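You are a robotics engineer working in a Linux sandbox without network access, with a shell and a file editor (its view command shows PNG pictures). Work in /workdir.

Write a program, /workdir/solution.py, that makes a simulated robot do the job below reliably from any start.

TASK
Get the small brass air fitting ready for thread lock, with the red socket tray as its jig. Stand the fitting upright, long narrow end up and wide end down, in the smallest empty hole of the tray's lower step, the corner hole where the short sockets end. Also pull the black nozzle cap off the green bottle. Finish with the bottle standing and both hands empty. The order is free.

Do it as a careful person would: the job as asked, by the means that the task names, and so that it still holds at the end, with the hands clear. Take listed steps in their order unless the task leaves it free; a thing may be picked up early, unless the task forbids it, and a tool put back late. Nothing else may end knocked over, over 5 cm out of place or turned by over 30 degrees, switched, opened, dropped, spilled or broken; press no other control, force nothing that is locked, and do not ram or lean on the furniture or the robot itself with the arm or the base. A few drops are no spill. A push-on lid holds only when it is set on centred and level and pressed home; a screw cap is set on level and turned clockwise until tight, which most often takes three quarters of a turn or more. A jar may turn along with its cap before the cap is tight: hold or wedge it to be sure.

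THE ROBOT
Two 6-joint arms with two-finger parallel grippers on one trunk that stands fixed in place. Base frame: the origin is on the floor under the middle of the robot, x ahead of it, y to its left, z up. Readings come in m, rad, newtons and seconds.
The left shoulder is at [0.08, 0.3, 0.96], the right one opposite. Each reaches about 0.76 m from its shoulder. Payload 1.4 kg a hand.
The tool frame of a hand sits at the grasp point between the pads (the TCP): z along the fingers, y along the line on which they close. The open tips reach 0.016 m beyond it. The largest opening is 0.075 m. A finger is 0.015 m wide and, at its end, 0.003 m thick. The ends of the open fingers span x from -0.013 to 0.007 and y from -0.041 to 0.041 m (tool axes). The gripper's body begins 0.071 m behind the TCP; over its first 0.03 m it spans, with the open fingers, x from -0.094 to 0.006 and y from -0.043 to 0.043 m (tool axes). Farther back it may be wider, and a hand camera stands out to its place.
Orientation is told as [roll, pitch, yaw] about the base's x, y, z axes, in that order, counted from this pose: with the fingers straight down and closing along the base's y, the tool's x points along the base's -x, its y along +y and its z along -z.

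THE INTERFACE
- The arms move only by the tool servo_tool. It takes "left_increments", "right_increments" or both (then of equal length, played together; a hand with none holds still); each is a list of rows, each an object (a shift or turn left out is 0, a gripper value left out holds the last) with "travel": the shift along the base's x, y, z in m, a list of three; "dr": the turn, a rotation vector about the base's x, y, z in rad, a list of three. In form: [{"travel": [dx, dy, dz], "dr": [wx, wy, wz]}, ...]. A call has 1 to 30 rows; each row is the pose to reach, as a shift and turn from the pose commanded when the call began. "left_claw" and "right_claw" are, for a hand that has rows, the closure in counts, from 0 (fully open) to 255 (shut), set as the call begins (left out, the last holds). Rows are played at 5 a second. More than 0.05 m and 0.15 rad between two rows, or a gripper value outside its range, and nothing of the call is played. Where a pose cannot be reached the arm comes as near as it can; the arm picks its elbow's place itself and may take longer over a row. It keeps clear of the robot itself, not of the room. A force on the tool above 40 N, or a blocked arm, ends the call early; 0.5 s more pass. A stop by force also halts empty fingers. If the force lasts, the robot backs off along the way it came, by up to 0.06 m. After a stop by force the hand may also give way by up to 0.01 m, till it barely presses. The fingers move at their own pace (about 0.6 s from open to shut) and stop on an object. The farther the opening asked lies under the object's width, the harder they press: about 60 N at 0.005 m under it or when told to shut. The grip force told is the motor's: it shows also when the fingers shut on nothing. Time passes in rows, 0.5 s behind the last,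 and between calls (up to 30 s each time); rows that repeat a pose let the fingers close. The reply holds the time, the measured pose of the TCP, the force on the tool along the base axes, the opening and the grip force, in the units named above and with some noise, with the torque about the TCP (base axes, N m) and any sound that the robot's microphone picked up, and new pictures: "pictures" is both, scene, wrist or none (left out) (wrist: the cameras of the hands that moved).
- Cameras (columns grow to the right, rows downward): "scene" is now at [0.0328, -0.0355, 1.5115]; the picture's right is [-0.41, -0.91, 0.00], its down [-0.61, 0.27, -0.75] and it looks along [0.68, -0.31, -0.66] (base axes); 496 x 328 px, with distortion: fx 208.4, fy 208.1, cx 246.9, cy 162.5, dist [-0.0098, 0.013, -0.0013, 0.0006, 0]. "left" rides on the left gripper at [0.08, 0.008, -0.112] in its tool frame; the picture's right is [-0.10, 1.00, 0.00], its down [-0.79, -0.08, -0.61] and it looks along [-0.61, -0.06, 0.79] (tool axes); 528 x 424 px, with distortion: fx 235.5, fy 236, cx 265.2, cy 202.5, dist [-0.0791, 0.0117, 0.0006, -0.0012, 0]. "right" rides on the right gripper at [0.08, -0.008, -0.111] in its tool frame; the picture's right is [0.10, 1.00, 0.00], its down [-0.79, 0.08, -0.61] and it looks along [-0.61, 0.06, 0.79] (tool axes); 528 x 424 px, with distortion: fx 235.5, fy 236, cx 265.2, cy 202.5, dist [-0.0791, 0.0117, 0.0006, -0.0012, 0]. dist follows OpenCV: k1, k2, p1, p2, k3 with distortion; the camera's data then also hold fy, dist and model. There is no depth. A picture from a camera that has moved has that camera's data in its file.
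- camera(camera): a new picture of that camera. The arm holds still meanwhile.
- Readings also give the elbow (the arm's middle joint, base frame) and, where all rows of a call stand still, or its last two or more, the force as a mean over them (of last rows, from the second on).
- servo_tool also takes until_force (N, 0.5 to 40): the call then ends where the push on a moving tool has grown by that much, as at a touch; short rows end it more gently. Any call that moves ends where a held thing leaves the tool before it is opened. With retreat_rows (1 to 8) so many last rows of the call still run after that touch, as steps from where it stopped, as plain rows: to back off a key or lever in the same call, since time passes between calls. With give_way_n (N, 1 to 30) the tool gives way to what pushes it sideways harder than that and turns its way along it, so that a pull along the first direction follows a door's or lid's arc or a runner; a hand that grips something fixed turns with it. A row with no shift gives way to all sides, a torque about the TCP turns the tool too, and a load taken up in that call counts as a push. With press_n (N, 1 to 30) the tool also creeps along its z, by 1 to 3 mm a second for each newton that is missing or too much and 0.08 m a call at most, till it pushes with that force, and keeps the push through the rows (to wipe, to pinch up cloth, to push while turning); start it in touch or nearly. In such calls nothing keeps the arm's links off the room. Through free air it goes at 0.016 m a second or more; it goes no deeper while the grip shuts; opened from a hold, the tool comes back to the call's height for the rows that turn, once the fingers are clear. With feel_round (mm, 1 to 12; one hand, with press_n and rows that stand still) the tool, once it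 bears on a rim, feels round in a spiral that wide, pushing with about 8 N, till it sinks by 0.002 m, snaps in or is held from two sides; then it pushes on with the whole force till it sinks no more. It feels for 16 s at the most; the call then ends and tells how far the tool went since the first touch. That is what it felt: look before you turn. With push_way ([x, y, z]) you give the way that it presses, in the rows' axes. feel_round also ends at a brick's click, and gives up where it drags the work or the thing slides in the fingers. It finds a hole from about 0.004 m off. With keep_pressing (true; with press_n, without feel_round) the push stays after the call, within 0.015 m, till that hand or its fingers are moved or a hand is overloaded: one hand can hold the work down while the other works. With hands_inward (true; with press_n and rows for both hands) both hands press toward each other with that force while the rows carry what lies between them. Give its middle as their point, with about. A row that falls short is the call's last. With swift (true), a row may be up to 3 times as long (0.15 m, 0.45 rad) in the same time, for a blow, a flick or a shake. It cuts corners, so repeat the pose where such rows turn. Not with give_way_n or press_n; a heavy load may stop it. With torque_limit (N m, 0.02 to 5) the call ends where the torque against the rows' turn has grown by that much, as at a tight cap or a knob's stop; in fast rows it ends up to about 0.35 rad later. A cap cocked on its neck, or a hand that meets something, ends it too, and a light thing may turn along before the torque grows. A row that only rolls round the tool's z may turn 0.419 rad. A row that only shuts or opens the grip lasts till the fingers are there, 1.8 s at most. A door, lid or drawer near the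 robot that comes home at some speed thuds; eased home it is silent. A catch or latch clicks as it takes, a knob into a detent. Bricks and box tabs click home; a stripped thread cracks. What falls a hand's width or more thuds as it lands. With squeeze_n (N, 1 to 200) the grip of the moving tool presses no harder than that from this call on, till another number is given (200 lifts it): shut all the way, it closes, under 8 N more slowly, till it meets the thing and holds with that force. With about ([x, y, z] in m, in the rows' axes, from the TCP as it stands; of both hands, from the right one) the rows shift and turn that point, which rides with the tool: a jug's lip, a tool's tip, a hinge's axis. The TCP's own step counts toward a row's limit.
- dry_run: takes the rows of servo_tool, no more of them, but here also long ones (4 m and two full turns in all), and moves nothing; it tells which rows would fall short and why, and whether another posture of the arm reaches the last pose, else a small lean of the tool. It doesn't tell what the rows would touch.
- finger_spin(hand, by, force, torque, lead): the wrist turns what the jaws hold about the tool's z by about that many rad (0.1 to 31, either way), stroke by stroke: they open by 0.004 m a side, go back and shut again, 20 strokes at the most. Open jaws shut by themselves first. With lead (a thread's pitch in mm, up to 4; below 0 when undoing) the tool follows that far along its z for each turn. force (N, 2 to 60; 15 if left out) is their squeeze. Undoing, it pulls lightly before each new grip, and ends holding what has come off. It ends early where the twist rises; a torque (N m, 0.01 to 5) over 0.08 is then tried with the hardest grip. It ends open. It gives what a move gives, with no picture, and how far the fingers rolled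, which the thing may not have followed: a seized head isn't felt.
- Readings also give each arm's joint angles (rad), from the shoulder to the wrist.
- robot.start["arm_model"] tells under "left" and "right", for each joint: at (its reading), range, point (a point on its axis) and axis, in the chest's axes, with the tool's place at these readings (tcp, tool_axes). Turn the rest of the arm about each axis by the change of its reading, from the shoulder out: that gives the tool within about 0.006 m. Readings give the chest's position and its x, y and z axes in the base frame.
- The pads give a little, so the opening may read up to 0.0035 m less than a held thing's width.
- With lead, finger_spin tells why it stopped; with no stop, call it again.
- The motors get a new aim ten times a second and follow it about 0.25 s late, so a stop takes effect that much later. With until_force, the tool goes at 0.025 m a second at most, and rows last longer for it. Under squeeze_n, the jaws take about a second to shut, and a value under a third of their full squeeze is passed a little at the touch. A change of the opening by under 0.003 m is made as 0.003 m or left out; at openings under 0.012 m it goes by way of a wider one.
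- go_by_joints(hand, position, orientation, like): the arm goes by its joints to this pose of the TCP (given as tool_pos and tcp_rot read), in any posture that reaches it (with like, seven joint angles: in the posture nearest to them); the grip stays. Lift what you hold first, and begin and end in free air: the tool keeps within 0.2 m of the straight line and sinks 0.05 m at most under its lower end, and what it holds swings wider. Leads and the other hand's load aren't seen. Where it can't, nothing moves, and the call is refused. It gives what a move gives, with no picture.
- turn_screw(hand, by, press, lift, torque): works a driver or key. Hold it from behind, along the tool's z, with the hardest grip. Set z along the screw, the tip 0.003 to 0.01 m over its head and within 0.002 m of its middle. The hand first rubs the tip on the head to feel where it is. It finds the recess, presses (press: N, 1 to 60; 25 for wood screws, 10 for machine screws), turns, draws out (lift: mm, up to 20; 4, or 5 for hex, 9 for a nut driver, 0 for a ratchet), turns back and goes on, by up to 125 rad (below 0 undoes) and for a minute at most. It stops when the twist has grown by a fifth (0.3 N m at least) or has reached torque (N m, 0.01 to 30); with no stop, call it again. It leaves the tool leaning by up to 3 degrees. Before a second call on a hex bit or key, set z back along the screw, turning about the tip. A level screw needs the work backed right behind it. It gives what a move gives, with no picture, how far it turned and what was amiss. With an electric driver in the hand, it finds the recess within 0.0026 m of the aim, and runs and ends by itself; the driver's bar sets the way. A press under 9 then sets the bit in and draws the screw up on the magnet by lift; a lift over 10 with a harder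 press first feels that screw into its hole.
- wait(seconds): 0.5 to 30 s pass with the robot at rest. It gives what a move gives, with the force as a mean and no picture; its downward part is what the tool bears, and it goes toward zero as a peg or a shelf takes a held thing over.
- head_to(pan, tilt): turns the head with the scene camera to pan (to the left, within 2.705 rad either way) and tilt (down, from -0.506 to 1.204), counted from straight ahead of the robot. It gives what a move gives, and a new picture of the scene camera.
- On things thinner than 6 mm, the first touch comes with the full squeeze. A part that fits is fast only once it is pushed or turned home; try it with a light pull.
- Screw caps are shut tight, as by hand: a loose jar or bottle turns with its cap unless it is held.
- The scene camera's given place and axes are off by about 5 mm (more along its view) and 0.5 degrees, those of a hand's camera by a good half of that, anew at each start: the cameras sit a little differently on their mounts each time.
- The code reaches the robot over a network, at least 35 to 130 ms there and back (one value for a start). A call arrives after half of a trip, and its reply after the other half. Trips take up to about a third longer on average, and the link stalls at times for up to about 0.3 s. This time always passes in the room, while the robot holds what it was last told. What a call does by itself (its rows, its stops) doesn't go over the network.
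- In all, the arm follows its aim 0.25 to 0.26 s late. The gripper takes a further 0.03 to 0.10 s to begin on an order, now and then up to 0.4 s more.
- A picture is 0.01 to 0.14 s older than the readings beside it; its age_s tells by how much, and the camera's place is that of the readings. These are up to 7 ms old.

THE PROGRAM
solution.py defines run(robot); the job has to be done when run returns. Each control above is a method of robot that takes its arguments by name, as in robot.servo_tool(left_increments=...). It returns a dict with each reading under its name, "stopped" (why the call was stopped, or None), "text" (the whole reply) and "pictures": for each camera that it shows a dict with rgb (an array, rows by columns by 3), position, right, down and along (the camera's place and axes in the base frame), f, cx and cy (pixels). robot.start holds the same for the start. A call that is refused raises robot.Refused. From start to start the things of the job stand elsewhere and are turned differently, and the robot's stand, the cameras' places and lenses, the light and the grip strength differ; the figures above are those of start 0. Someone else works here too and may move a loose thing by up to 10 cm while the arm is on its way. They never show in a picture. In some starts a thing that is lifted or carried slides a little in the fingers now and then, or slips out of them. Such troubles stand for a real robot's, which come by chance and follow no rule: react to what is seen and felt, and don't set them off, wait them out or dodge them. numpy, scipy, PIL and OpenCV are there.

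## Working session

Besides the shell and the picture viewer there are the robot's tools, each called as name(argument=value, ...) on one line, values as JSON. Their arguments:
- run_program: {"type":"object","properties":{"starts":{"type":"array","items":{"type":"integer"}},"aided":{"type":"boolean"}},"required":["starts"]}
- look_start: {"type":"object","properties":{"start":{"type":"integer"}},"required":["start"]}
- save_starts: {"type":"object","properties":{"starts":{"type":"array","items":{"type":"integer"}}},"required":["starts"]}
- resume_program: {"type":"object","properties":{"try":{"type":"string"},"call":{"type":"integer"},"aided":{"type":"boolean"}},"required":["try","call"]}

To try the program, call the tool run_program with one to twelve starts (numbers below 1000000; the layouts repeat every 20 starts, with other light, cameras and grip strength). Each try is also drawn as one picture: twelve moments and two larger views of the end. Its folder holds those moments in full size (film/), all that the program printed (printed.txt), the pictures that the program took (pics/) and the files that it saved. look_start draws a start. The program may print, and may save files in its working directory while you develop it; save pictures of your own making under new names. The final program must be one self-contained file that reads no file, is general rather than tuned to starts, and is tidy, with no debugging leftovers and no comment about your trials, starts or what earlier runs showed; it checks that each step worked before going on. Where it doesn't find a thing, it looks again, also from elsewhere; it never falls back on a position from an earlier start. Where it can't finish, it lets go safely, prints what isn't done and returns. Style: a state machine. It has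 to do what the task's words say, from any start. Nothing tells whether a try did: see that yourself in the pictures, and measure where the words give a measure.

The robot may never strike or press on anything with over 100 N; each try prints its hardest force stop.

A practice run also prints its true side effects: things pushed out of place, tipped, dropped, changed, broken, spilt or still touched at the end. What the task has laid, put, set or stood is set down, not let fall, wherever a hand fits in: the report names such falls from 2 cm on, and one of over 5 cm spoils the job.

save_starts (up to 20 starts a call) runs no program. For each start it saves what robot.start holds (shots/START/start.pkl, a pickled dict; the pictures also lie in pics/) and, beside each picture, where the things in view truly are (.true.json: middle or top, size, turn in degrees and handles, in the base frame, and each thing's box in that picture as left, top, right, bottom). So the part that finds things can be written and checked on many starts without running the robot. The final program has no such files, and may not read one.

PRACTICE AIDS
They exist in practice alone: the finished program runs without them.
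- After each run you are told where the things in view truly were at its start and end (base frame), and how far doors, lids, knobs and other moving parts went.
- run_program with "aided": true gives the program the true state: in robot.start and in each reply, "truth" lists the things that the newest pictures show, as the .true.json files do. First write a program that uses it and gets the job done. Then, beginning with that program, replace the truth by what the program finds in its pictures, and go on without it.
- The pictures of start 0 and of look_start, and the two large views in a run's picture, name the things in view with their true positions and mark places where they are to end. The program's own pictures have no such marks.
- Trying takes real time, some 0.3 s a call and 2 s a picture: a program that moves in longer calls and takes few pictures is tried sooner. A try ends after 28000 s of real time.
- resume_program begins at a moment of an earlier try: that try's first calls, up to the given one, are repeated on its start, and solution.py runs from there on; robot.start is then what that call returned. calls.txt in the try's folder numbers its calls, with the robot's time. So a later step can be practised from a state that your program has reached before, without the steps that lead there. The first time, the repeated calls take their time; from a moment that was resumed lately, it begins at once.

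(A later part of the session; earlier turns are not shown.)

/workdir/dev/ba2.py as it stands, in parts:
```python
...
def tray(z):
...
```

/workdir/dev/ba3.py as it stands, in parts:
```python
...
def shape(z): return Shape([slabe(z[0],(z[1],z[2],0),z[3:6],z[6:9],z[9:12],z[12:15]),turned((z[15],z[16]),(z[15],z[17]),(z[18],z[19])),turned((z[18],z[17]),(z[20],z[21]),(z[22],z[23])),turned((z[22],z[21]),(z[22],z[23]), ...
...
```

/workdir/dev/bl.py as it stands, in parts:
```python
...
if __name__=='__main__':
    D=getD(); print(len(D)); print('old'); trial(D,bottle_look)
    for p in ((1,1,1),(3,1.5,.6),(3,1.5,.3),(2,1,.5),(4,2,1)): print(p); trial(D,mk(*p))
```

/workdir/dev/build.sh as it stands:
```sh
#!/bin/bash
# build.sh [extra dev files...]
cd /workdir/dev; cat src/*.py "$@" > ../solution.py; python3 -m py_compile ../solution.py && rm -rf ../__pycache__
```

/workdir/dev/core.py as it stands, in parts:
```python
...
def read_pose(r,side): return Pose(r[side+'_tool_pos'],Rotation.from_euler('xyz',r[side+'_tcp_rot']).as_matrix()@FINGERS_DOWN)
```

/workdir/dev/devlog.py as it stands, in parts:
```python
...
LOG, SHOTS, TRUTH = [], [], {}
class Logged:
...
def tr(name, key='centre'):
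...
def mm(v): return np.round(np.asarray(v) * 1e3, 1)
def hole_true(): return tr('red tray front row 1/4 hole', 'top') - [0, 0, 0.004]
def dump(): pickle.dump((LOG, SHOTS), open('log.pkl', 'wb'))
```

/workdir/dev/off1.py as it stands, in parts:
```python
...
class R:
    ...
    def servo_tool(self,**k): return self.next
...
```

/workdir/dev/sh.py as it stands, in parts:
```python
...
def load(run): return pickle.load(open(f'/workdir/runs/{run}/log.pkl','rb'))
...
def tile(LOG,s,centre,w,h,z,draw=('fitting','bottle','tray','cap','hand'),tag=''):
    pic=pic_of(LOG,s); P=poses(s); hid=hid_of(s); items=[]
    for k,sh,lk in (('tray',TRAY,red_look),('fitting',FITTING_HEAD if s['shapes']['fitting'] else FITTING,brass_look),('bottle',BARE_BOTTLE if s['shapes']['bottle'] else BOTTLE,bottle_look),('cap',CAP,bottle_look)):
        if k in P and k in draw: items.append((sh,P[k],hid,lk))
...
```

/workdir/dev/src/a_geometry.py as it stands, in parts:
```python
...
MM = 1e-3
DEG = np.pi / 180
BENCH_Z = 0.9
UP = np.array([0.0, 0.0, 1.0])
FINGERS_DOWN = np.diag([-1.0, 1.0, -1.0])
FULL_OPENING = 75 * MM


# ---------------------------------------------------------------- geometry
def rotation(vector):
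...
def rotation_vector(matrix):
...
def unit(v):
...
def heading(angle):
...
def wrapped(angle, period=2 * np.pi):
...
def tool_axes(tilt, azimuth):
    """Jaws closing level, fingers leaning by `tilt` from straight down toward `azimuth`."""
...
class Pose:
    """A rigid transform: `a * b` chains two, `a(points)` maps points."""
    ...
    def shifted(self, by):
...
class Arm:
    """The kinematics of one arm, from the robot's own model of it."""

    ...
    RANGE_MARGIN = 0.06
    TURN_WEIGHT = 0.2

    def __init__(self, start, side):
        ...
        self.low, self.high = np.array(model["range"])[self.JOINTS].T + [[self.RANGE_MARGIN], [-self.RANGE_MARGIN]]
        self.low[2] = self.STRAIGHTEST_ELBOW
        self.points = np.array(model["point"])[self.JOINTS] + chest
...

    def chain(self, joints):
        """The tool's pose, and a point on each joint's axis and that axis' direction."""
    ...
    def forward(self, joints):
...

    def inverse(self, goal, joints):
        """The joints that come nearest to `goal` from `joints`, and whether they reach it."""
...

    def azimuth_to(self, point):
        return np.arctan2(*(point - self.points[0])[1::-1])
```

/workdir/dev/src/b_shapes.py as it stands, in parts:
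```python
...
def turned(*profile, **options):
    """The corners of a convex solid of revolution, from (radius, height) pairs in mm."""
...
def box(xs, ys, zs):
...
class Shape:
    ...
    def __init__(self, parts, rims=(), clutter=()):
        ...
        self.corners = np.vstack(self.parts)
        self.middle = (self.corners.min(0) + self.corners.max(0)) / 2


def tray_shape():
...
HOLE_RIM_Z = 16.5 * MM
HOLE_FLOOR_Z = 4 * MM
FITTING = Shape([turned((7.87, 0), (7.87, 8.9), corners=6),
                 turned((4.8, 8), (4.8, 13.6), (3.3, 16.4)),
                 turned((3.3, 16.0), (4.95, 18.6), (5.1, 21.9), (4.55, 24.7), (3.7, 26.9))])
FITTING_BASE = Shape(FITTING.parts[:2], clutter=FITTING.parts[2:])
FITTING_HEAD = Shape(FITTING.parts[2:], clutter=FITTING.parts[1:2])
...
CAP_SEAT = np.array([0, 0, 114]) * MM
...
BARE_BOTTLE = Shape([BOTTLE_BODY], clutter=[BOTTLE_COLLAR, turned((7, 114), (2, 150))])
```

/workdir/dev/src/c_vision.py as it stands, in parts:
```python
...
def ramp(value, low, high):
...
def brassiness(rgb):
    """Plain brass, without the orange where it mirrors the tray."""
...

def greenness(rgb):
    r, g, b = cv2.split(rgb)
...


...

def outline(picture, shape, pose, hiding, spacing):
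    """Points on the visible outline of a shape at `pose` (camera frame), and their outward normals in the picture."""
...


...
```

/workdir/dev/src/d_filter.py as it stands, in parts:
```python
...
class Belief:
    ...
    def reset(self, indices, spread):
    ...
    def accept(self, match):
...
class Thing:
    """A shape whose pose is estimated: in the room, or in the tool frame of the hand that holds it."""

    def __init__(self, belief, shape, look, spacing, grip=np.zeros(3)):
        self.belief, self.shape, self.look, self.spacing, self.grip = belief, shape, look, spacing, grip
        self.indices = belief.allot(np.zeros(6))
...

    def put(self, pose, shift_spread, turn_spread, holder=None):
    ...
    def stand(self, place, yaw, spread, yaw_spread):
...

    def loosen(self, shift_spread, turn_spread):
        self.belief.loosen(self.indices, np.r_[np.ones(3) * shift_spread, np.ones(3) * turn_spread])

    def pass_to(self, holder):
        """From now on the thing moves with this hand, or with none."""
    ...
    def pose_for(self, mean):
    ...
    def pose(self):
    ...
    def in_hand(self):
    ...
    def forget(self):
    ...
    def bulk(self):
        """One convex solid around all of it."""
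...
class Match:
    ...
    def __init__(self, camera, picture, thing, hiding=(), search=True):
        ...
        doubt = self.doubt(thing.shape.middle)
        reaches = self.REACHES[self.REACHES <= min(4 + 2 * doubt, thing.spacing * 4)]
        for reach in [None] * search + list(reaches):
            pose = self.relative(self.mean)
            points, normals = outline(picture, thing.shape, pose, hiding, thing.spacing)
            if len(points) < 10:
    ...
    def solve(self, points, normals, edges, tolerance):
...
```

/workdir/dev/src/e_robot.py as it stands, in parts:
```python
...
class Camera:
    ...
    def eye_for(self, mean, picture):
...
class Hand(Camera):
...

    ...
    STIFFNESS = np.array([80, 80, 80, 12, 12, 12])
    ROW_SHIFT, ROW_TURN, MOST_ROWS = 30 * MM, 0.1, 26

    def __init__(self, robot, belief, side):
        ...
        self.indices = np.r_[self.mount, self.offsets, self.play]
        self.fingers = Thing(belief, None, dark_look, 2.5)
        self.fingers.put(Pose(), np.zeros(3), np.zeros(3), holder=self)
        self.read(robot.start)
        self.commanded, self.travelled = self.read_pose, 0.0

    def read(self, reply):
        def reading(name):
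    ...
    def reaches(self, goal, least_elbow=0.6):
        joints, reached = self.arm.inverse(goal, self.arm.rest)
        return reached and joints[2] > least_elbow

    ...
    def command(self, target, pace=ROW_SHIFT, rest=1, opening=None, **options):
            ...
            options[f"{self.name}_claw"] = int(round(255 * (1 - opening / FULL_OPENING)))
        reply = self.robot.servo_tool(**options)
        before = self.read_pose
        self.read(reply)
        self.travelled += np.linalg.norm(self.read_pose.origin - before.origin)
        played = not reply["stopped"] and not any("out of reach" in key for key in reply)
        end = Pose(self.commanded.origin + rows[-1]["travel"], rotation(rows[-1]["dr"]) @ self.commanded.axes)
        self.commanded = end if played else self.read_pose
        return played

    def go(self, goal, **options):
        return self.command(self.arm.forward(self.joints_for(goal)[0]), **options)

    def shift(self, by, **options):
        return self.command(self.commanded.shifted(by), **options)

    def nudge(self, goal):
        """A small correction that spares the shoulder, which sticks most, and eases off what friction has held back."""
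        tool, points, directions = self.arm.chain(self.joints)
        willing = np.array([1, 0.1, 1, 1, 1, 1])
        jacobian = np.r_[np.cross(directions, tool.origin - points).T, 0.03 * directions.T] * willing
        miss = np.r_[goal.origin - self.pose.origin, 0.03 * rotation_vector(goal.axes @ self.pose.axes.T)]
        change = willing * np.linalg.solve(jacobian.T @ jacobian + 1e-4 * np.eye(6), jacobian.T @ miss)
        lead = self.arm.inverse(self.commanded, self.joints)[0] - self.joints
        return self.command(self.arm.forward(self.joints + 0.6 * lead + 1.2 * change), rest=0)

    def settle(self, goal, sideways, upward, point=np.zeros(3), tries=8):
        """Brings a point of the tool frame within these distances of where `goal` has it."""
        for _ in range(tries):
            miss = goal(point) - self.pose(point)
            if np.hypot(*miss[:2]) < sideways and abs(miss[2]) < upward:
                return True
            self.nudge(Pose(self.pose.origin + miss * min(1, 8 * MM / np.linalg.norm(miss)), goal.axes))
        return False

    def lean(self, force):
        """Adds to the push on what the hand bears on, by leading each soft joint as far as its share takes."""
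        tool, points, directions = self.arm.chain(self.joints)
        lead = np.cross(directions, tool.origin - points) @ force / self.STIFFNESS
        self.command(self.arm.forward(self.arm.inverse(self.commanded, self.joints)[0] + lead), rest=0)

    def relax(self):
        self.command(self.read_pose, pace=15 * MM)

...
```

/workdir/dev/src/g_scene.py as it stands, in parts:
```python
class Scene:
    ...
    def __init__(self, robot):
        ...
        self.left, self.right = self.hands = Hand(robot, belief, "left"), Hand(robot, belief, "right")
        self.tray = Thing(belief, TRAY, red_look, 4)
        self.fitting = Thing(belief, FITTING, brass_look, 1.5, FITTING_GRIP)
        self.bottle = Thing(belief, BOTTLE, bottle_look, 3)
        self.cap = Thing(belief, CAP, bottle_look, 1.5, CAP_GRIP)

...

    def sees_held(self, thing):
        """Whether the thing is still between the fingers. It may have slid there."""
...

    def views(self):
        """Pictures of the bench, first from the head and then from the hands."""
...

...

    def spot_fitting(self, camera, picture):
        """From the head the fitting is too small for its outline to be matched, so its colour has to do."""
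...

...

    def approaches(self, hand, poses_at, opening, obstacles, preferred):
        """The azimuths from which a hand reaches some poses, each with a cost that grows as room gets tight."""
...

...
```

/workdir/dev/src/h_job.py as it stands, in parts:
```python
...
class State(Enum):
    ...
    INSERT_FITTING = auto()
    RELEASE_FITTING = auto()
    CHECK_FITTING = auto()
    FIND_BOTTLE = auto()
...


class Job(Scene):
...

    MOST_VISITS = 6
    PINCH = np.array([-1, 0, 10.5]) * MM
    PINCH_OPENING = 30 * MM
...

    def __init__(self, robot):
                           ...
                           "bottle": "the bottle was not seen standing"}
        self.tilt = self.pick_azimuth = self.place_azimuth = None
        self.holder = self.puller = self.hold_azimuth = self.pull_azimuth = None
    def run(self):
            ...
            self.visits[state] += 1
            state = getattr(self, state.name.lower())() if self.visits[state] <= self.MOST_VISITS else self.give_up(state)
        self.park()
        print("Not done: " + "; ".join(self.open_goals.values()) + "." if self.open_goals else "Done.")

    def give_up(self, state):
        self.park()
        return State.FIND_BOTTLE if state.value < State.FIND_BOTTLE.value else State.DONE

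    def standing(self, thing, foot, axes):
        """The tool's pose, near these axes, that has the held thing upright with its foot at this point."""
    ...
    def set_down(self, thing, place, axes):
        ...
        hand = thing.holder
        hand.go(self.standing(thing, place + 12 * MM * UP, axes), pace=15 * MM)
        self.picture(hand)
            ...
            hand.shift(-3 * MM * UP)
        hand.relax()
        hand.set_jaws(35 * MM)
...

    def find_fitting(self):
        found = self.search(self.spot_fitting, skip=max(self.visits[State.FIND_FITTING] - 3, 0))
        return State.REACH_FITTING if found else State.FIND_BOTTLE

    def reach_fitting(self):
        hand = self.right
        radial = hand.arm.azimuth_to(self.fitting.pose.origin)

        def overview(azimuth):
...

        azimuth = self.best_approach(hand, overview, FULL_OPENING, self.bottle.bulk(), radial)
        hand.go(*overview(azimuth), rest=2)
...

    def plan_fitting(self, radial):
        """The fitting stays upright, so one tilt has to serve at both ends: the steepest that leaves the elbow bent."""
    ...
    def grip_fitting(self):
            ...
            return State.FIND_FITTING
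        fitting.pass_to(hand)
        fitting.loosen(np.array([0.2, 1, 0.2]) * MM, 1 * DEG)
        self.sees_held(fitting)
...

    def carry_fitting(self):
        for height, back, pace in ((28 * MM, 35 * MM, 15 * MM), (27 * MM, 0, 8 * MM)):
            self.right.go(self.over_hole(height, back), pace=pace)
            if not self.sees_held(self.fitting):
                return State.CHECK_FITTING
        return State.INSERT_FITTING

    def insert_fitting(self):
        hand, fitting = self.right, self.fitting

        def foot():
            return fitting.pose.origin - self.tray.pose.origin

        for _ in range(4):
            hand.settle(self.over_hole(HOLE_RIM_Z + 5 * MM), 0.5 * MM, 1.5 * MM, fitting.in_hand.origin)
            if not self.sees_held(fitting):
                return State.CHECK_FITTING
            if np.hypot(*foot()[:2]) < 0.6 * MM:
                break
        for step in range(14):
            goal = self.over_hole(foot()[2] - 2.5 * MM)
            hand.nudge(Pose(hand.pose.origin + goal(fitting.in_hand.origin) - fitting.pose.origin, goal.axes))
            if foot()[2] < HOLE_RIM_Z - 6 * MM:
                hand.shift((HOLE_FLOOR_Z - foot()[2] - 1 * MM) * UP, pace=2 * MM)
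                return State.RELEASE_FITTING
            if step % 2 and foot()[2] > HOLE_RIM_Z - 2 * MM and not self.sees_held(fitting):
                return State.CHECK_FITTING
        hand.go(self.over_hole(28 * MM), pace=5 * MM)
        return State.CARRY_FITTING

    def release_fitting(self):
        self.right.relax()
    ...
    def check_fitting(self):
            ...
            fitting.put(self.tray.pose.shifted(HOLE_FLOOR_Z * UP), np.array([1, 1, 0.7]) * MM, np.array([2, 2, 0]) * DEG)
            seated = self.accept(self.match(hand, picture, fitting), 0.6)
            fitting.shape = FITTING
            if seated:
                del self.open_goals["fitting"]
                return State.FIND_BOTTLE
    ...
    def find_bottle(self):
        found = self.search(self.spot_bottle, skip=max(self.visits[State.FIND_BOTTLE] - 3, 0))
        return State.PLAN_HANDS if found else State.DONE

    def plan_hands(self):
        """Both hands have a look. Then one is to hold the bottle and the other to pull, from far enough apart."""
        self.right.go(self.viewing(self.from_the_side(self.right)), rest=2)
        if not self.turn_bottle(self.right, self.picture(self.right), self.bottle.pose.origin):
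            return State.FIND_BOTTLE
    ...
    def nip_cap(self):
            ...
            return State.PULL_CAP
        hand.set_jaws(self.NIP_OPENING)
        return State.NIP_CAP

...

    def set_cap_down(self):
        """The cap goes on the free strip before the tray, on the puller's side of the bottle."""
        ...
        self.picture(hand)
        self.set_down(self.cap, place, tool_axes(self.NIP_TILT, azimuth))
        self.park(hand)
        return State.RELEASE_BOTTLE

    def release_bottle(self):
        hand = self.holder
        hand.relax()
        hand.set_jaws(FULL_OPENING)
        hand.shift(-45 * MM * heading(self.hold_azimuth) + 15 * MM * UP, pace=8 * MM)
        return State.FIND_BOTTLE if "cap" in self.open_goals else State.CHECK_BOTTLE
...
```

View /workdir/pics/m.png

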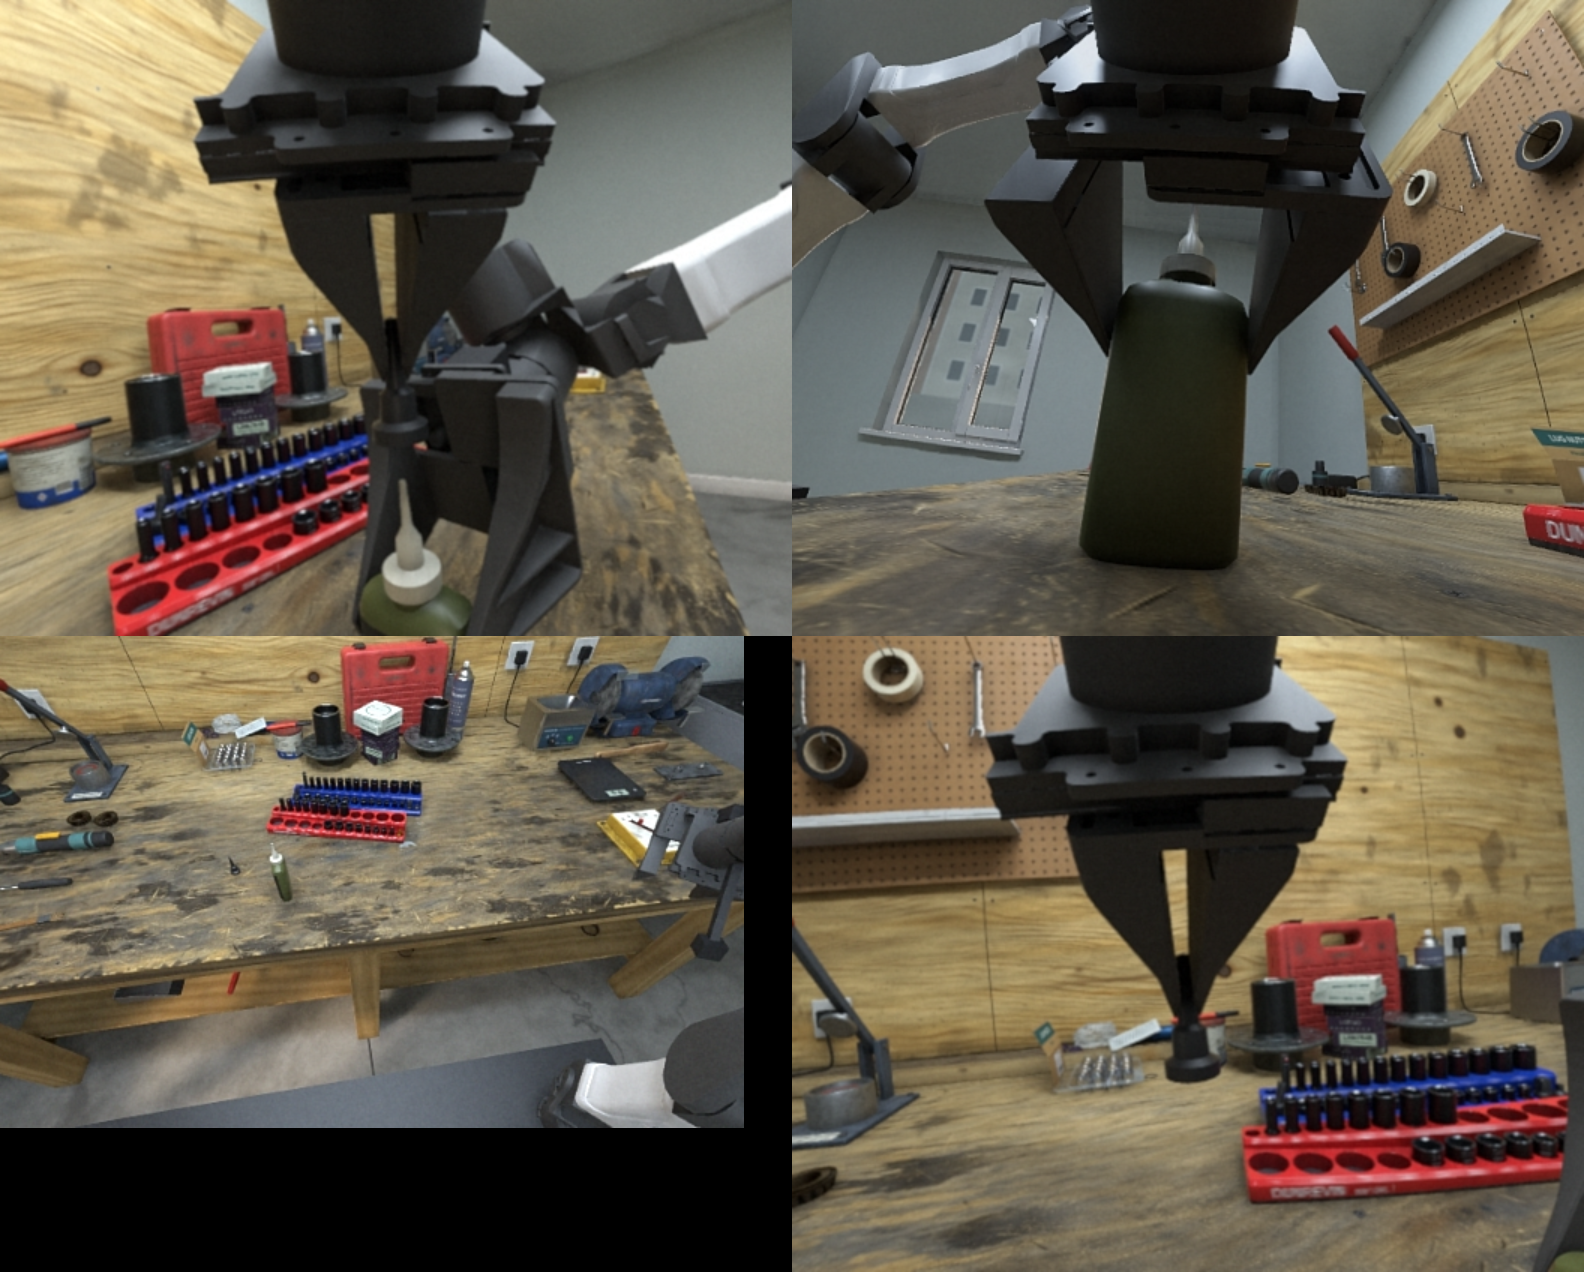

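```bash
cd /workdir/dev; rm -rf src_v1; cp -r src src_v1; python3 - <<'E'
def sub(p,a,b,new,incl=False):
    s=open(p).read(); i=s.index(a); j=s.index(b,i) if b else len(s); open(p,'w').write(s[:i]+new+s[j:])
def rep(p,a,b):
    s=open(p).read(); assert a in s,(p,a); open(p,'w').write(s.replace(a,b))
sub('src/a_geometry.py','    def inverse(self, goal, joints):','    def azimuth_to','''    def ways(self, joints, point):
        """How a point that rides on the tool moves, and how the tool turns, for a turn of each joint."""
        _, points, directions = self.chain(joints)
        return np.cross(directions, point - points).T, directions.T

    def inverse(self, goal, joints):
        """The joints that come nearest to `goal` from `joints`, and whether they reach it."""
        for _ in range(40):
            tool, points, directions = self.chain(joints)
            turn = cv2.Rodrigues(goal.axes @ tool.axes.T)[0].ravel()
            miss = np.r_[goal.origin - tool.origin, self.TURN_WEIGHT * turn]
            jacobian = np.r_[np.cross(directions, tool.origin - points).T, self.TURN_WEIGHT * directions.T]
            damping, free = (1e-4 + miss @ miss) * np.eye(6), np.ones(6)
            for _ in range(3):
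                step = np.linalg.solve((jacobian * free).T @ (jacobian * free) + damping, free * (jacobian.T @ miss))
                free[(joints <= self.low) & (step < 0) | (joints >= self.high) & (step > 0)] = 0
            if np.abs(step).max() < 2e-5:
                break
            joints = np.clip(joints + step, self.low, self.high)
        return joints, np.linalg.norm(miss) < 0.5 * MM

''')
rep('src/d_filter.py','def __init__(self, belief, shape, look, spacing, grip=np.zeros(3)):\n        self.belief, self.shape, self.look, self.spacing, self.grip = belief, shape, look, spacing, grip',
 'def __init__(self, belief, shape, look, grip=np.zeros(3)):\n        self.belief, self.shape, self.look, self.grip = belief, shape, look, grip')
rep('src/d_filter.py','''    def loosen(self, shift_spread, turn_spread):
        self.belief.loosen(self.indices, np.r_[np.ones(3) * shift_spread, np.ones(3) * turn_spread])
''','''    def face(self, yaw, spread):
        """Takes a new guess at how a standing thing is turned."""
        self.anchor = Pose(self.anchor.origin, rotation(yaw * UP))
        self.belief.reset(self.indices[3:], [0, 0, spread])

    def loosen(self, shift_spread, turn_spread):
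        self.belief.loosen(self.indices, np.r_[np.ones(3) * shift_spread, np.ones(3) * turn_spread])
''')
rep('src/d_filter.py','''        reaches = self.REACHES[self.REACHES <= min(4 + 2 * doubt, thing.spacing * 4)]
''','''        span = picture.focal[0] * thing.shape.span / np.linalg.norm(self.relative(self.mean)(thing.shape.middle))
        spacing = np.clip(span / 50, 1.5, 4)
        reaches = self.REACHES[self.REACHES <= min(4 + 2 * doubt, 4 * spacing)]
''')
rep('src/d_filter.py','hiding, thing.spacing)','hiding, spacing)')
rep('src/b_shapes.py','''self.corners.max(0)) / 2
''','''self.corners.max(0)) / 2
        self.span = np.linalg.norm(np.ptp(self.corners, axis=0))
''')
rep('src/c_vision.py','''def greenness(rgb):''','''def whiteness(rgb):
    return ramp(rgb.min(-1), 70, 100)


def greenness(rgb):''')
rep('src/e_robot.py','Thing(belief, None, dark_look, 2.5)','Thing(belief, None, dark_look)')
rep('src/e_robot.py','self.commanded, self.travelled = self.read_pose, 0.0','self.commanded, self.travelled, self.was_stopped = self.read_pose, 0.0, False')
sub('src/e_robot.py','        reply = self.robot.servo_tool(**options)','    def relax','''        try:
            reply = self.robot.servo_tool(**options)
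        except self.robot.Refused:
            return False
        before = self.read_pose
        self.read(reply)
        self.travelled += np.linalg.norm(self.read_pose.origin - before.origin)
        played = not reply["stopped"] and not any("out of reach" in key for key in reply)
        end = Pose(self.commanded.origin + rows[-1]["travel"], rotation(rows[-1]["dr"]) @ self.commanded.axes)
        self.commanded = end if played else self.read_pose
        self.was_stopped |= not played
        return played

    def go(self, goal, **options):
        """A move through free air. A stop leaves the commanded pose unsure; here the arm comes to rest near it."""
        played = self.command(self.arm.forward(self.joints_for(goal)[0]), **options)
        if played and self.was_stopped:
            self.commanded, self.was_stopped = self.read_pose, False
        return played

    def shift(self, by, **options):
        return self.command(self.commanded.shifted(by), **options)

    @property
    def lead(self):
        """By how much each soft joint's command is ahead of its reading."""
        return self.arm.inverse(self.commanded, self.joints)[0] - self.joints

    def set_lead(self, lead, **options):
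        self.command(self.arm.forward(self.joints + lead), rest=0, **options)

    def ways(self, point=np.zeros(3)):
        return self.arm.ways(self.joints + self.belief.mean[self.offsets], self.pose(point))

    def settle(self, goal, sideways, upward, point=np.zeros(3)):
        """Brings a point of the tool frame within these distances of where `goal` has it, sparing the sticky shoulder."""
        willing = np.array([1, 0.1, 1, 1, 1, 1])
        for _ in range(8):
            miss = goal(point) - self.pose(point)
            if np.hypot(*miss[:2]) < sideways and abs(miss[2]) < upward:
                break
            shifts, turns = self.ways(point)
            jacobian = np.r_[shifts, 0.03 * turns] * willing
            miss = np.r_[miss * min(1, 8 * MM / np.linalg.norm(miss)), 0.03 * rotation_vector(goal.axes @ self.pose.axes.T)]
            change = willing * np.linalg.solve(jacobian.T @ jacobian + 1e-4 * np.eye(6), jacobian.T @ miss)
            self.set_lead(0.6 * self.lead + 1.2 * change)

    def line_up(self, point, target, tolerance):
        """Moves a point of the tool frame to where `hoist` will bring it down on `target`. Tells whether it was there."""
        for number in range(10):
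            shifts = self.ways(point)[0]
            change = np.zeros(6)
            change[[WAIST, SHOULDER, WRIST_PITCH]] = np.linalg.solve(shifts[:, [WAIST, SHOULDER, WRIST_PITCH]],
                                                                     target - self.pose(point))
            change[SHOULDER] = 0
            if np.hypot(*(shifts @ change)[:2]) < tolerance:
                return number == 0
            self.set_lead(self.lead + 0.9 * change)
            if self.pose(point)[2] < target[2] + 4 * MM:
                self.hoist(point, target[2] + 8 * MM)
        return False

    def hoist(self, point, level):
        """Takes a point of the tool frame up or down to a level, or till it meets something with a few newtons.

        The shoulder does it alone: it lies about level with the work, so the tool keeps its place over the bench.
        """
        sense = np.sign(level - self.pose(point)[2])
        for _ in range(20):
            left = sense * (level - self.pose(point)[2])
            change = sense * np.clip(left, 2 * MM, 5 * MM) / self.ways(point)[0][2, SHOULDER]
            if left < 1 * MM or self.lead[SHOULDER] * np.sign(change) > self.MOST_SHOULDER_LEAD:
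                break
            self.set_lead(self.lead + change * np.eye(6)[SHOULDER], pace=2.5 * MM)

    def lean(self, force):
        """Adds to the push on what the hand bears on, by leading each soft joint as far as its share takes."""
        self.set_lead(self.lead + force @ self.ways()[0] / self.STIFFNESS)

''')
rep('src/e_robot.py','    ROW_SHIFT, ROW_TURN','    MOST_SHOULDER_LEAD = 0.036\n    ROW_SHIFT, ROW_TURN')
rep('src/a_geometry.py','FULL_OPENING = 75 * MM\n','FULL_OPENING = 75 * MM\nWAIST, SHOULDER, ELBOW, WRIST_PITCH = range(4)\n')
rep('src/a_geometry.py','self.low[2] =','self.low[ELBOW] =')
rep('src/e_robot.py','joints[2] > least_elbow','joints[ELBOW] > least_elbow')
p='src/g_scene.py'
rep(p,'red_look, 4)','red_look)'); rep(p,'brass_look, 1.5, ','brass_look, '); rep(p,'bottle_look, 3)','bottle_look)'); rep(p,'bottle_look, 1.5, ','bottle_look, ')
sub(p,'    def sees_held','    def views','''    def match_turned(self, camera, picture, thing, period, guesses):
        """Matches a standing thing that looks the same after each `period`, however it is turned."""
        def match_at(yaw):
            thing.face(yaw, 0.6 * period / guesses)
            return self.match(camera, picture, thing)

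        return match_at(max(np.arange(guesses) * period / guesses, key=lambda yaw: match_at(yaw).support))

    def sees_held(self, thing):
        """Whether the thing is still between the fingers. Where a slide explains the picture better, it has slid."""
        hand = thing.holder
        picture = self.picture(hand)
        if hand.opening < 2 * MM:
            return False
        thing.loosen(0.05 * MM, 0.3 * DEG)
        firm, covariance = self.match(hand, picture, thing), self.belief.covariance.copy()
        downward = hand.pose.axes[2]
        self.belief.covariance[np.ix_(thing.indices[:3], thing.indices[:3])] += np.outer(downward, downward) * (3 * MM) ** 2
        thing.loosen(0.4 * MM, 2 * DEG)
        slid = self.match(hand, picture, thing)
        if not (slid.support > firm.support + 0.15 and self.accept(slid)):
            self.belief.covariance = covariance
            self.accept(firm)
        return True

''')
sub(p,'    def spot_fitting','    def approaches','''    def match_fitting(self, hand, picture):
        return self.match_turned(hand, picture, self.fitting, 60 * DEG, 3)

    def match_bottle(self, camera, picture, place):
        self.bottle.stand(place, 0, 15 * MM, 0)
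        return self.match_turned(camera, picture, self.bottle, 180 * DEG, 6)

    def spot_fitting(self, camera, picture):
        """From the head the fitting is too small for its outline to be matched, so its colour has to do."""
        eye = camera.eye_for(self.belief.mean, picture)
        heights = np.arange(3, 24, 5) * MM
        self.fitting.shape = FITTING
        for score, place in search_upright(picture, eye, brassiness(picture.rgb), heights, 16 * MM, 45 * MM, 2.5 * MM)[:3]:
            self.fitting.stand(place, 0, 12 * MM, 0)
            if score > 0.4 and (camera is self.head or self.accept(self.match_fitting(camera, picture), 0.75)):
                return True
        self.fitting.forget()
        return False

    def spot_bottle(self, camera, picture):
        eye = camera.eye_for(self.belief.mean, picture)
        heights = np.arange(10, 91, 20) * MM
        for score, place in search_upright(picture, eye, greenness(picture.rgb), heights, 45 * MM, 0.19, 5 * MM)[:3]:
            behind = place + 12 * MM * unit(place - eye.origin[:2])
            if score > 0.25 and self.accept(self.match_bottle(camera, picture, behind), 0.5):
                return True
        self.bottle.forget()
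        return False

    def nozzle_bare(self, hand, picture):
        """Whether the white nozzle shows where the black cap sat."""
        nozzle = self.bottle.pose(CAP_SEAT + box((-2, 0, 2), (-2, 0, 2), (5, 8, 11)))
        return seen_at(picture, hand.eye_for(self.belief.mean, picture), whiteness(picture.rgb), nozzle).mean() > 0.3

''')
E
sed -n 1,200p src/e_robot.py | sed -n 75,110p
```

```text
        reply = self.robot.servo_tool(**{f"{self.name}_increments": [{"travel": [0, 0, 0]}]}, pictures="wrist")
        self.read(reply)
        share = min(self.travelled / 0.05, 1)
        self.belief.loosen(self.play, (0.2 + 0.9 * share) * MM)
        self.belief.loosen(self.offsets[3:], (0.03 + 0.12 * share) * DEG)
        self.travelled = 0.0
        picture = Picture(reply["pictures"][self.name]).balanced(self.GRIPPER_TINT, self.GRIPPER_IN_PICTURE)
        match = Match(self, picture, self.fingers, search=False)
        if match.support > 0.4:
            self.belief.accept(match)
        return picture

    def joints_for(self, goal):
        """The joint readings at which the tool is truly at `goal`, and whether the arm reaches that."""
        offsets = self.belief.mean[self.offsets]
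        joints, reached = self.arm.inverse(goal.shifted(-self.belief.mean[self.play]), self.joints + offsets)
        return joints - offsets, reached

    def reaches(self, goal, least_elbow=0.6):
        joints, reached = self.arm.inverse(goal, self.arm.rest)
        return reached and joints[ELBOW] > least_elbow

    def rows_to(self, target, pace):
        """Increments along the straight way from the commanded pose to `target`, kept within the arm's reach."""
        start, joints, rows = self.commanded, self.joints, []
        turn = np.linalg.norm(rotation_vector(target.axes @ start.axes.T))
        count = np.ceil(max(np.linalg.norm(target.origin - start.origin) / pace, turn / self.ROW_TURN, 1))
        count = int(min(count, self.MOST_ROWS))
        for share in np.arange(1, count + 1) / count:
            pose = start.toward(target, share)
            joints, reached = self.arm.inverse(pose, joints)
            pose = pose if reached else self.arm.forward(joints)
            rows.append({"travel": (pose.origin - start.origin).tolist(),
                         "dr": rotation_vector(pose.axes @ start.axes.T).tolist()})
        return rows
```

```bash
cd /workdir/dev; cat > ed.py <<'E'
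def sub(p,a,b,new):
    p='/workdir/dev/src/'+p; s=open(p).read(); i=s.index(a); j=s.index(b,i+1) if b else len(s); open(p,'w').write(s[:i]+new+s[j:])
def rep(p,a,b):
    p='/workdir/dev/src/'+p; s=open(p).read(); assert a in s,(p,a); open(p,'w').write(s.replace(a,b))
E
python3 - <<'E'
from ed import *
p='h_job.py'
rep(p,'    RELEASE_FITTING = auto()\n','    PUT_FITTING_BACK = auto()\n    RELEASE_FITTING = auto()\n')
rep(p,'    MOST_VISITS = 6\n','    MOST_SEARCHES = 6\n    AIMS_BEYOND = np.array([0, 2, -2, 4, -4]) * MM\n')
rep(p,'self.tilt = self.pick_azimuth = self.place_azimuth = None','self.tilt = self.pick_azimuth = self.place_azimuth = self.pick_place = None')
sub(p,'            state = getattr(self, state.name.lower())()','    def standing','''            state = getattr(self, state.name.lower())()
        self.park()
        print("Not done: " + "; ".join(self.open_goals.values()) + "." if self.open_goals else "Done.")

    def finds(self, spot, state):
        """Every failed step leads back to a search. Later ones begin with other views, and their number is limited."""
        return self.visits[state] <= self.MOST_SEARCHES and self.search(spot, skip=max(self.visits[state] - 3, 0))

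''')
sub(p,'        hand.go(self.standing(thing, place + 12 * MM * UP, axes)','        hand.relax()','''        hand.go(self.standing(thing, place + 14 * MM * UP, axes), pace=15 * MM)
        self.sees_held(thing)
        hand.hoist(thing.in_hand.origin, BENCH_Z - 1.5 * MM)
''')
sub(p,'        found = self.search(self.spot_fitting','    def reach_fitting','''        return State.REACH_FITTING if self.finds(self.spot_fitting, State.FIND_FITTING) else State.FIND_BOTTLE

''')
sub(p,'        azimuth = self.best_approach(hand, overview','    def plan_fitting','''        for _ in range(3):
            azimuth = self.best_approach(hand, overview, FULL_OPENING, self.bottle.bulk(), self.toward_fitting())
            hand.go(*overview(azimuth), rest=2)
            picture = self.picture(hand)
            if self.accept(self.match_fitting(hand, picture), 0.7):
                break
            if not self.spot_fitting(hand, picture):
                return State.FIND_FITTING
        self.plan_fitting(self.toward_fitting())
        for above, tilt in ((60 * MM, self.tilt - 8 * DEG), (25 * MM, self.tilt)):
            hand.go(self.pinching(self.pick_azimuth, tilt, above), rest=2, opening=self.PINCH_OPENING)
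            if not self.accept(self.match_fitting(hand, self.picture(hand)), 0.7):
                return State.FIND_FITTING
        return State.GRIP_FITTING

''')
rep(p,'''        hand = self.right
        radial = hand.arm.azimuth_to(self.fitting.pose.origin)
''','''        hand = self.right
''')
rep(p,'    def find_fitting(self):','''    def toward_fitting(self):
        return self.right.arm.azimuth_to(self.fitting.pose.origin)

    def find_fitting(self):''')
rep(p,'''        fitting.pass_to(hand)
''','''        self.pick_place, fitting.shape = fitting.pose.origin, FITTING_BASE
        fitting.pass_to(hand)
''')
sub(p,'    def carry_fitting','    def release_fitting','''    def carry_fitting(self):
        self.right.go(self.over_hole(28 * MM, 35 * MM), pace=15 * MM)
        return State.INSERT_FITTING if self.sees_held(self.fitting) else State.CHECK_FITTING

    def insert_fitting(self):
        """The camera judges depth worst, so where the fitting meets the rim the next try aims nearer or farther."""
        hand, fitting = self.right, self.fitting
        for beyond in self.AIMS_BEYOND:
            hand.go(self.over_hole(27 * MM), pace=8 * MM)
            for _ in range(4):
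                if not self.sees_held(fitting):
                    return State.CHECK_FITTING
                aim = self.tray.pose(HOLE_RIM_Z * UP) + beyond * heading(self.place_azimuth)
                if hand.line_up(fitting.in_hand.origin, aim, 0.5 * MM):
                    break
            hand.hoist(fitting.in_hand.origin, BENCH_Z + HOLE_FLOOR_Z)
            self.picture(hand)
            if fitting.pose.origin[2] < BENCH_Z + HOLE_RIM_Z - 7 * MM:
                return State.RELEASE_FITTING
            hand.hoist(fitting.in_hand.origin, BENCH_Z + 27 * MM)
        return State.PUT_FITTING_BACK

    def put_fitting_back(self):
        self.right.go(self.over_hole(28 * MM, 35 * MM), pace=8 * MM)
        self.set_down(self.fitting, self.pick_place, tool_axes(self.tilt, self.pick_azimuth))
        return State.FIND_FITTING

''')
rep(p,'''            fitting.shape = FITTING
            if seated:
''','''            if seated:
''')
rep(p,'''            seated = self.accept(self.match(hand, picture, fitting), 0.6)
            if seated:''','''            if self.accept(self.match(hand, picture, fitting), 0.6):''')
sub(p,'        found = self.search(self.spot_bottle','    def plan_hands','''        return State.PLAN_HANDS if self.finds(self.spot_bottle, State.FIND_BOTTLE) else State.DONE

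''')
rep(p,'if not self.turn_bottle(self.right, self.picture(self.right), self.bottle.pose.origin):','if not self.accept(self.match_bottle(self.right, self.picture(self.right), self.bottle.pose.origin)):')
sub(p,'        hand.set_jaws(self.NIP_OPENING)\n        return State.NIP_CAP','    def set_cap_down','''        return self.nip_failed()

    def nip_failed(self):
        self.puller.set_jaws(self.NIP_OPENING)
        return State.NIP_CAP if self.visits[State.NIP_CAP] % 2 else State.RELEASE_BOTTLE

    def pull_cap(self):
        """The puller draws up bit by bit while the holder keeps the bottle down on the bench."""
        holder, puller = self.holder, self.puller
        self.cap.put(self.bottle.pose.shifted(CAP_SEAT), np.full(3, 1 * MM), np.full(3, 1 * DEG))
        self.cap.pass_to(puller)
        nipped, held = puller.read_pose, holder.read_pose

        def parted():
            holder.read(puller.reply)
            return (puller.read_pose.origin - nipped.origin - holder.read_pose.origin + held.origin)[2] > 15 * MM

        for step in range(24):
            if step < 6:
                holder.lean(-1.5 * UP)
            puller.shift((nipped.origin - puller.read_pose.origin) * [1, 1, 0] + 4 * MM * UP, rest=0)
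            if parted() or "pop" in str(puller.reply.get("heard")):
                puller.command(Pose(nipped.origin + 52 * MM * UP, puller.commanded.axes), pace=10 * MM)
                break
        holder.command(held, pace=15 * MM)
        if not self.nozzle_bare(puller, self.picture(puller)):
            self.cap.forget()
            puller.command(nipped if puller.opening > 1.5 * MM else puller.read_pose, pace=10 * MM)
            return self.nip_failed()
        del self.open_goals["cap"]
        self.bottle.shape = BARE_BOTTLE
        return State.SET_CAP_DOWN if puller.opening > 1.5 * MM else State.RELEASE_BOTTLE

''')
rep(p,'''        self.set_down(self.cap, place, tool_axes(self.NIP_TILT, azimuth))
        self.park(hand)
''','''        self.set_down(self.cap, place, tool_axes(self.NIP_TILT, azimuth))
''')
rep(p,'''        hand = self.holder
        hand.relax()
''','''        hand = self.holder
        self.park(self.puller)
        hand.relax()
''')
rep('g_scene.py','if hand.opening < 2 * MM:','if hand.opening < 1.5 * MM:')
E
cat > devjob.py <<'E'
import time
NAMES = ('tray', 'fitting', 'bottle', 'cap')
def rel(name): return tr(name) - hole_true()
class DevJob(Job):
    def match(s, camera, picture, thing):
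        m = super().match(camera, picture, thing); m.what = (camera, picture, [n for n in NAMES if getattr(s, n) is thing][0]); return m
    def accept(s, m, least_support=0.45):
        good = super().accept(m, least_support)
        camera, picture, name = m.what; call = len(LOG) - 1; mean = s.belief.mean
        out = f'  {call} {camera.name[0]} {name} {"ok" if good else "NO"} n{m.count} s{m.support:.2f} u{m.surprise:.1f} b{m.blur:.1f}'
        T = {'fitting': ('brass air fitting', 0.0135), 'bottle': ('thread lock bottle', 0.075), 'cap': ('nozzle cap', 0.025)}.get(name)
        th = getattr(s, name)
        if T and s.tray.anchor:
            est = th.pose([0, 0, T[1]]) - s.tray.pose.origin
            out += f' est {mm(est)} tilt {np.arccos(min(1,th.pose.axes[2,2]))/DEG:.1f}'
            if T[0] in TRUTH:
                out += f'/{TRUTH[T[0]].get("tilt")} err {mm(est - rel(T[0]))}'
                if name != 'cap': out += f' dyaw {wrapped(th.yaw - TRUTH[T[0]]["yaw"] * DEG, np.pi if name == "bottle" else np.pi / 3) / DEG:.0f}'
            if th.holder: out += f' inhand {mm(th.in_hand(th.grip))} w {mm(th.holder.opening)}'
        print(out)
        use = mean if good else m.mean
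        e = camera.eye_for(use, picture).inverse(); P = lambda p: ((e * p).origin, (e * p).axes)
        shot = dict(call=call, side=camera.name, tag=name + (' ok' if good else ' NO') + f' {m.support:.2f}', name=name, shapes={n: getattr(s, n).shape is FITTING_HEAD or getattr(s, n).shape is BARE_BOTTLE for n in NAMES},
                    opening=getattr(camera, 'opening', 0), good=good, mean=mean.copy(), **{n: P(getattr(s, n).pose_for(use)) for n in NAMES if getattr(s, n).anchor})
        if camera is not s.head: shot['hand'] = P(camera.pose_for(use))
        SHOTS.append(shot)
        return good
    def nozzle_bare(s, hand, picture):
        r = super().nozzle_bare(hand, picture)
        print(f'  {len(LOG)-1} nozzle', r, seen_at(picture, hand.eye_for(s.belief.mean, picture), whiteness(picture.rgb), s.bottle.pose(CAP_SEAT + box((-2, 0, 2), (-2, 0, 2), (5, 8, 11)))).mean().round(2), 'w', mm(hand.opening)); return r
def traced_hoist(h, point, level, f=Hand.hoist):
    a, n = h.pose(point), len(LOG); f(h, point, level); b = h.pose(point)
    print(f'  {n}-{len(LOG)-1} hoist to {mm(level - BENCH_Z)} from {mm(a[2] - BENCH_Z)} got {mm(b[2] - BENCH_Z)} drift {mm(b - a)[:2]} lead {h.lead[SHOULDER]:.3f}')
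Hand.hoist = traced_hoist
def traced(name):
    def state(s):
        print(f'{name.upper()} call {len(LOG)} t {LOG[-1][2].get("t")} cpu {time.process_time():.0f}')
        nxt = getattr(Job, name)(s)
        if name == 'reach_fitting' and s.tilt: print(f'  plan tilt {s.tilt/DEG:.0f} pick {s.pick_azimuth/DEG:.0f} place {s.place_azimuth/DEG:.0f}')
        if name == 'plan_hands' and s.holder: print(f'  plan holder {s.holder.name} {s.hold_azimuth/DEG:.0f} pull {s.pull_azimuth/DEG:.0f} yaw {s.bottle.yaw/DEG%180:.0f}')
        return nxt
    return state
for _st in State:
    if _st is not State.DONE: setattr(DevJob, _st.name.lower(), traced(_st.name.lower()))
def run(robot):
    import io, sys, traceback
    robot = Logged(robot); real = sys.stdout; sys.stdout = buf = io.StringIO()
    try: DevJob(robot).run()
    except Exception: print(traceback.format_exc())
    finally:
        sys.stdout = real; open('trace.txt', 'w').write(buf.getvalue())
        for n, kw, r in LOG:
            for p in (r.get('pictures') or {}).values(): p['rgb'] = np.asarray(p['rgb'], np.uint8)
        dump()
        lines = buf.getvalue().splitlines()
        print(' '.join(l.split()[0][:4] + l.split()[0].split('_')[-1][:1].lower() for l in lines if ' call ' in l and l[0].isupper()), '|', lines[-1] if not lines[-1] == '' else lines[-2])
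E
cat > iktest.py <<'E'
from core import *
import time
st=pickle.load(open('../runs/011_start12/log.pkl','rb'))[0][0][2]; a=Arm(st,'right'); rng=np.random.default_rng(0); t=time.time(); n=0; worst=[]
for k in range(600):
    g=Pose([rng.uniform(.3,.8),rng.uniform(-.5,.4),rng.uniform(.92,1.12)],tool_axes(rng.uniform(0,75)*DEG,rng.uniform(-30,90)*DEG))
    q,ok=a.inverse(g,a.rest); n+=ok; f=a.forward(q)
    if not ok: worst.append((np.linalg.norm(f.origin-g.origin),(f.origin-g.origin)[2],np.linalg.norm(rotation_vector(f.axes@g.axes.T))/DEG))
print(n,(time.time()-t)/600); w=np.array(worst); print(np.percentile(w,[0,5,50,95,100],axis=0))
E
python3 iktest.py; ./build.sh devlog.py devjob.py
```

```text
186 0.002423961957295736
[[ 0.0007 -0.0749  0.2854]
 [ 0.0066 -0.0549  2.5754]
 [ 0.059  -0.0223 19.5458]
 [ 0.1555 -0.0035 43.1909]
 [ 0.2223 -0.0006 61.1297]]
```

```bash
cd /workdir/dev; grep -c "def line_up\|def hoist" src/e_robot.py; grep -c "def nip_failed\|def put_fitting_back" src/h_job.py; python3 - <<'E'
from ed import *
p='a_geometry.py'
rep(p,'    TURN_WEIGHT = 0.2\n','    WEIGHTS = np.array([1, 1, 6, 0.2, 0.2, 0.2])\n')
rep(p,'"""The joints that come nearest to `goal` from `joints`, and whether they reach it."""','"""The joints that come nearest to `goal` from `joints`, above all in height, and whether they reach it."""')
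rep(p,'miss = np.r_[goal.origin - tool.origin, self.TURN_WEIGHT * turn]','miss = self.WEIGHTS * np.r_[goal.origin - tool.origin, turn]')
rep(p,'jacobian = np.r_[np.cross(directions, tool.origin - points).T, self.TURN_WEIGHT * directions.T]','jacobian = (self.WEIGHTS * np.c_[np.cross(directions, tool.origin - points), directions]).T')
E
cat >> iktest.py <<'E'
# reachable goals must be found from the rest posture
miss=0;n=0
while n<400:
    q=np.array([rng.uniform(-.6,1),rng.uniform(-.2,1.1),rng.uniform(.6,2),rng.uniform(-.5,1.1),rng.uniform(.6,2),rng.uniform(-.5,.5)])
    g=a.forward(q)
    if not .9<g.origin[2]<1.15 or (q<a.low).any() or (q>a.high).any(): continue
    n+=1; miss+=not a.inverse(g,a.rest)[1]
print('missed',miss,a.low,a.high)
E
python3 iktest.py; ./build.sh devlog.py devjob.py; python3 -m pyflakes ../solution.py 2>/dev/null | head
```

```text
2
2
186 0.0031127003828684487
[[ 0.0003 -0.0029  0.3886]
 [ 0.0044 -0.002   2.7592]
 [ 0.058  -0.0007 21.5719]
 [ 0.1552 -0.0001 45.8834]
 [ 0.2184 -0.     66.5335]]
missed 0 [-2.5231 -1.4759  0.45   -1.4759  0.0949 -1.9995] [2.9594 1.9995 2.9943 1.4759 3.0467 1.9995]
```

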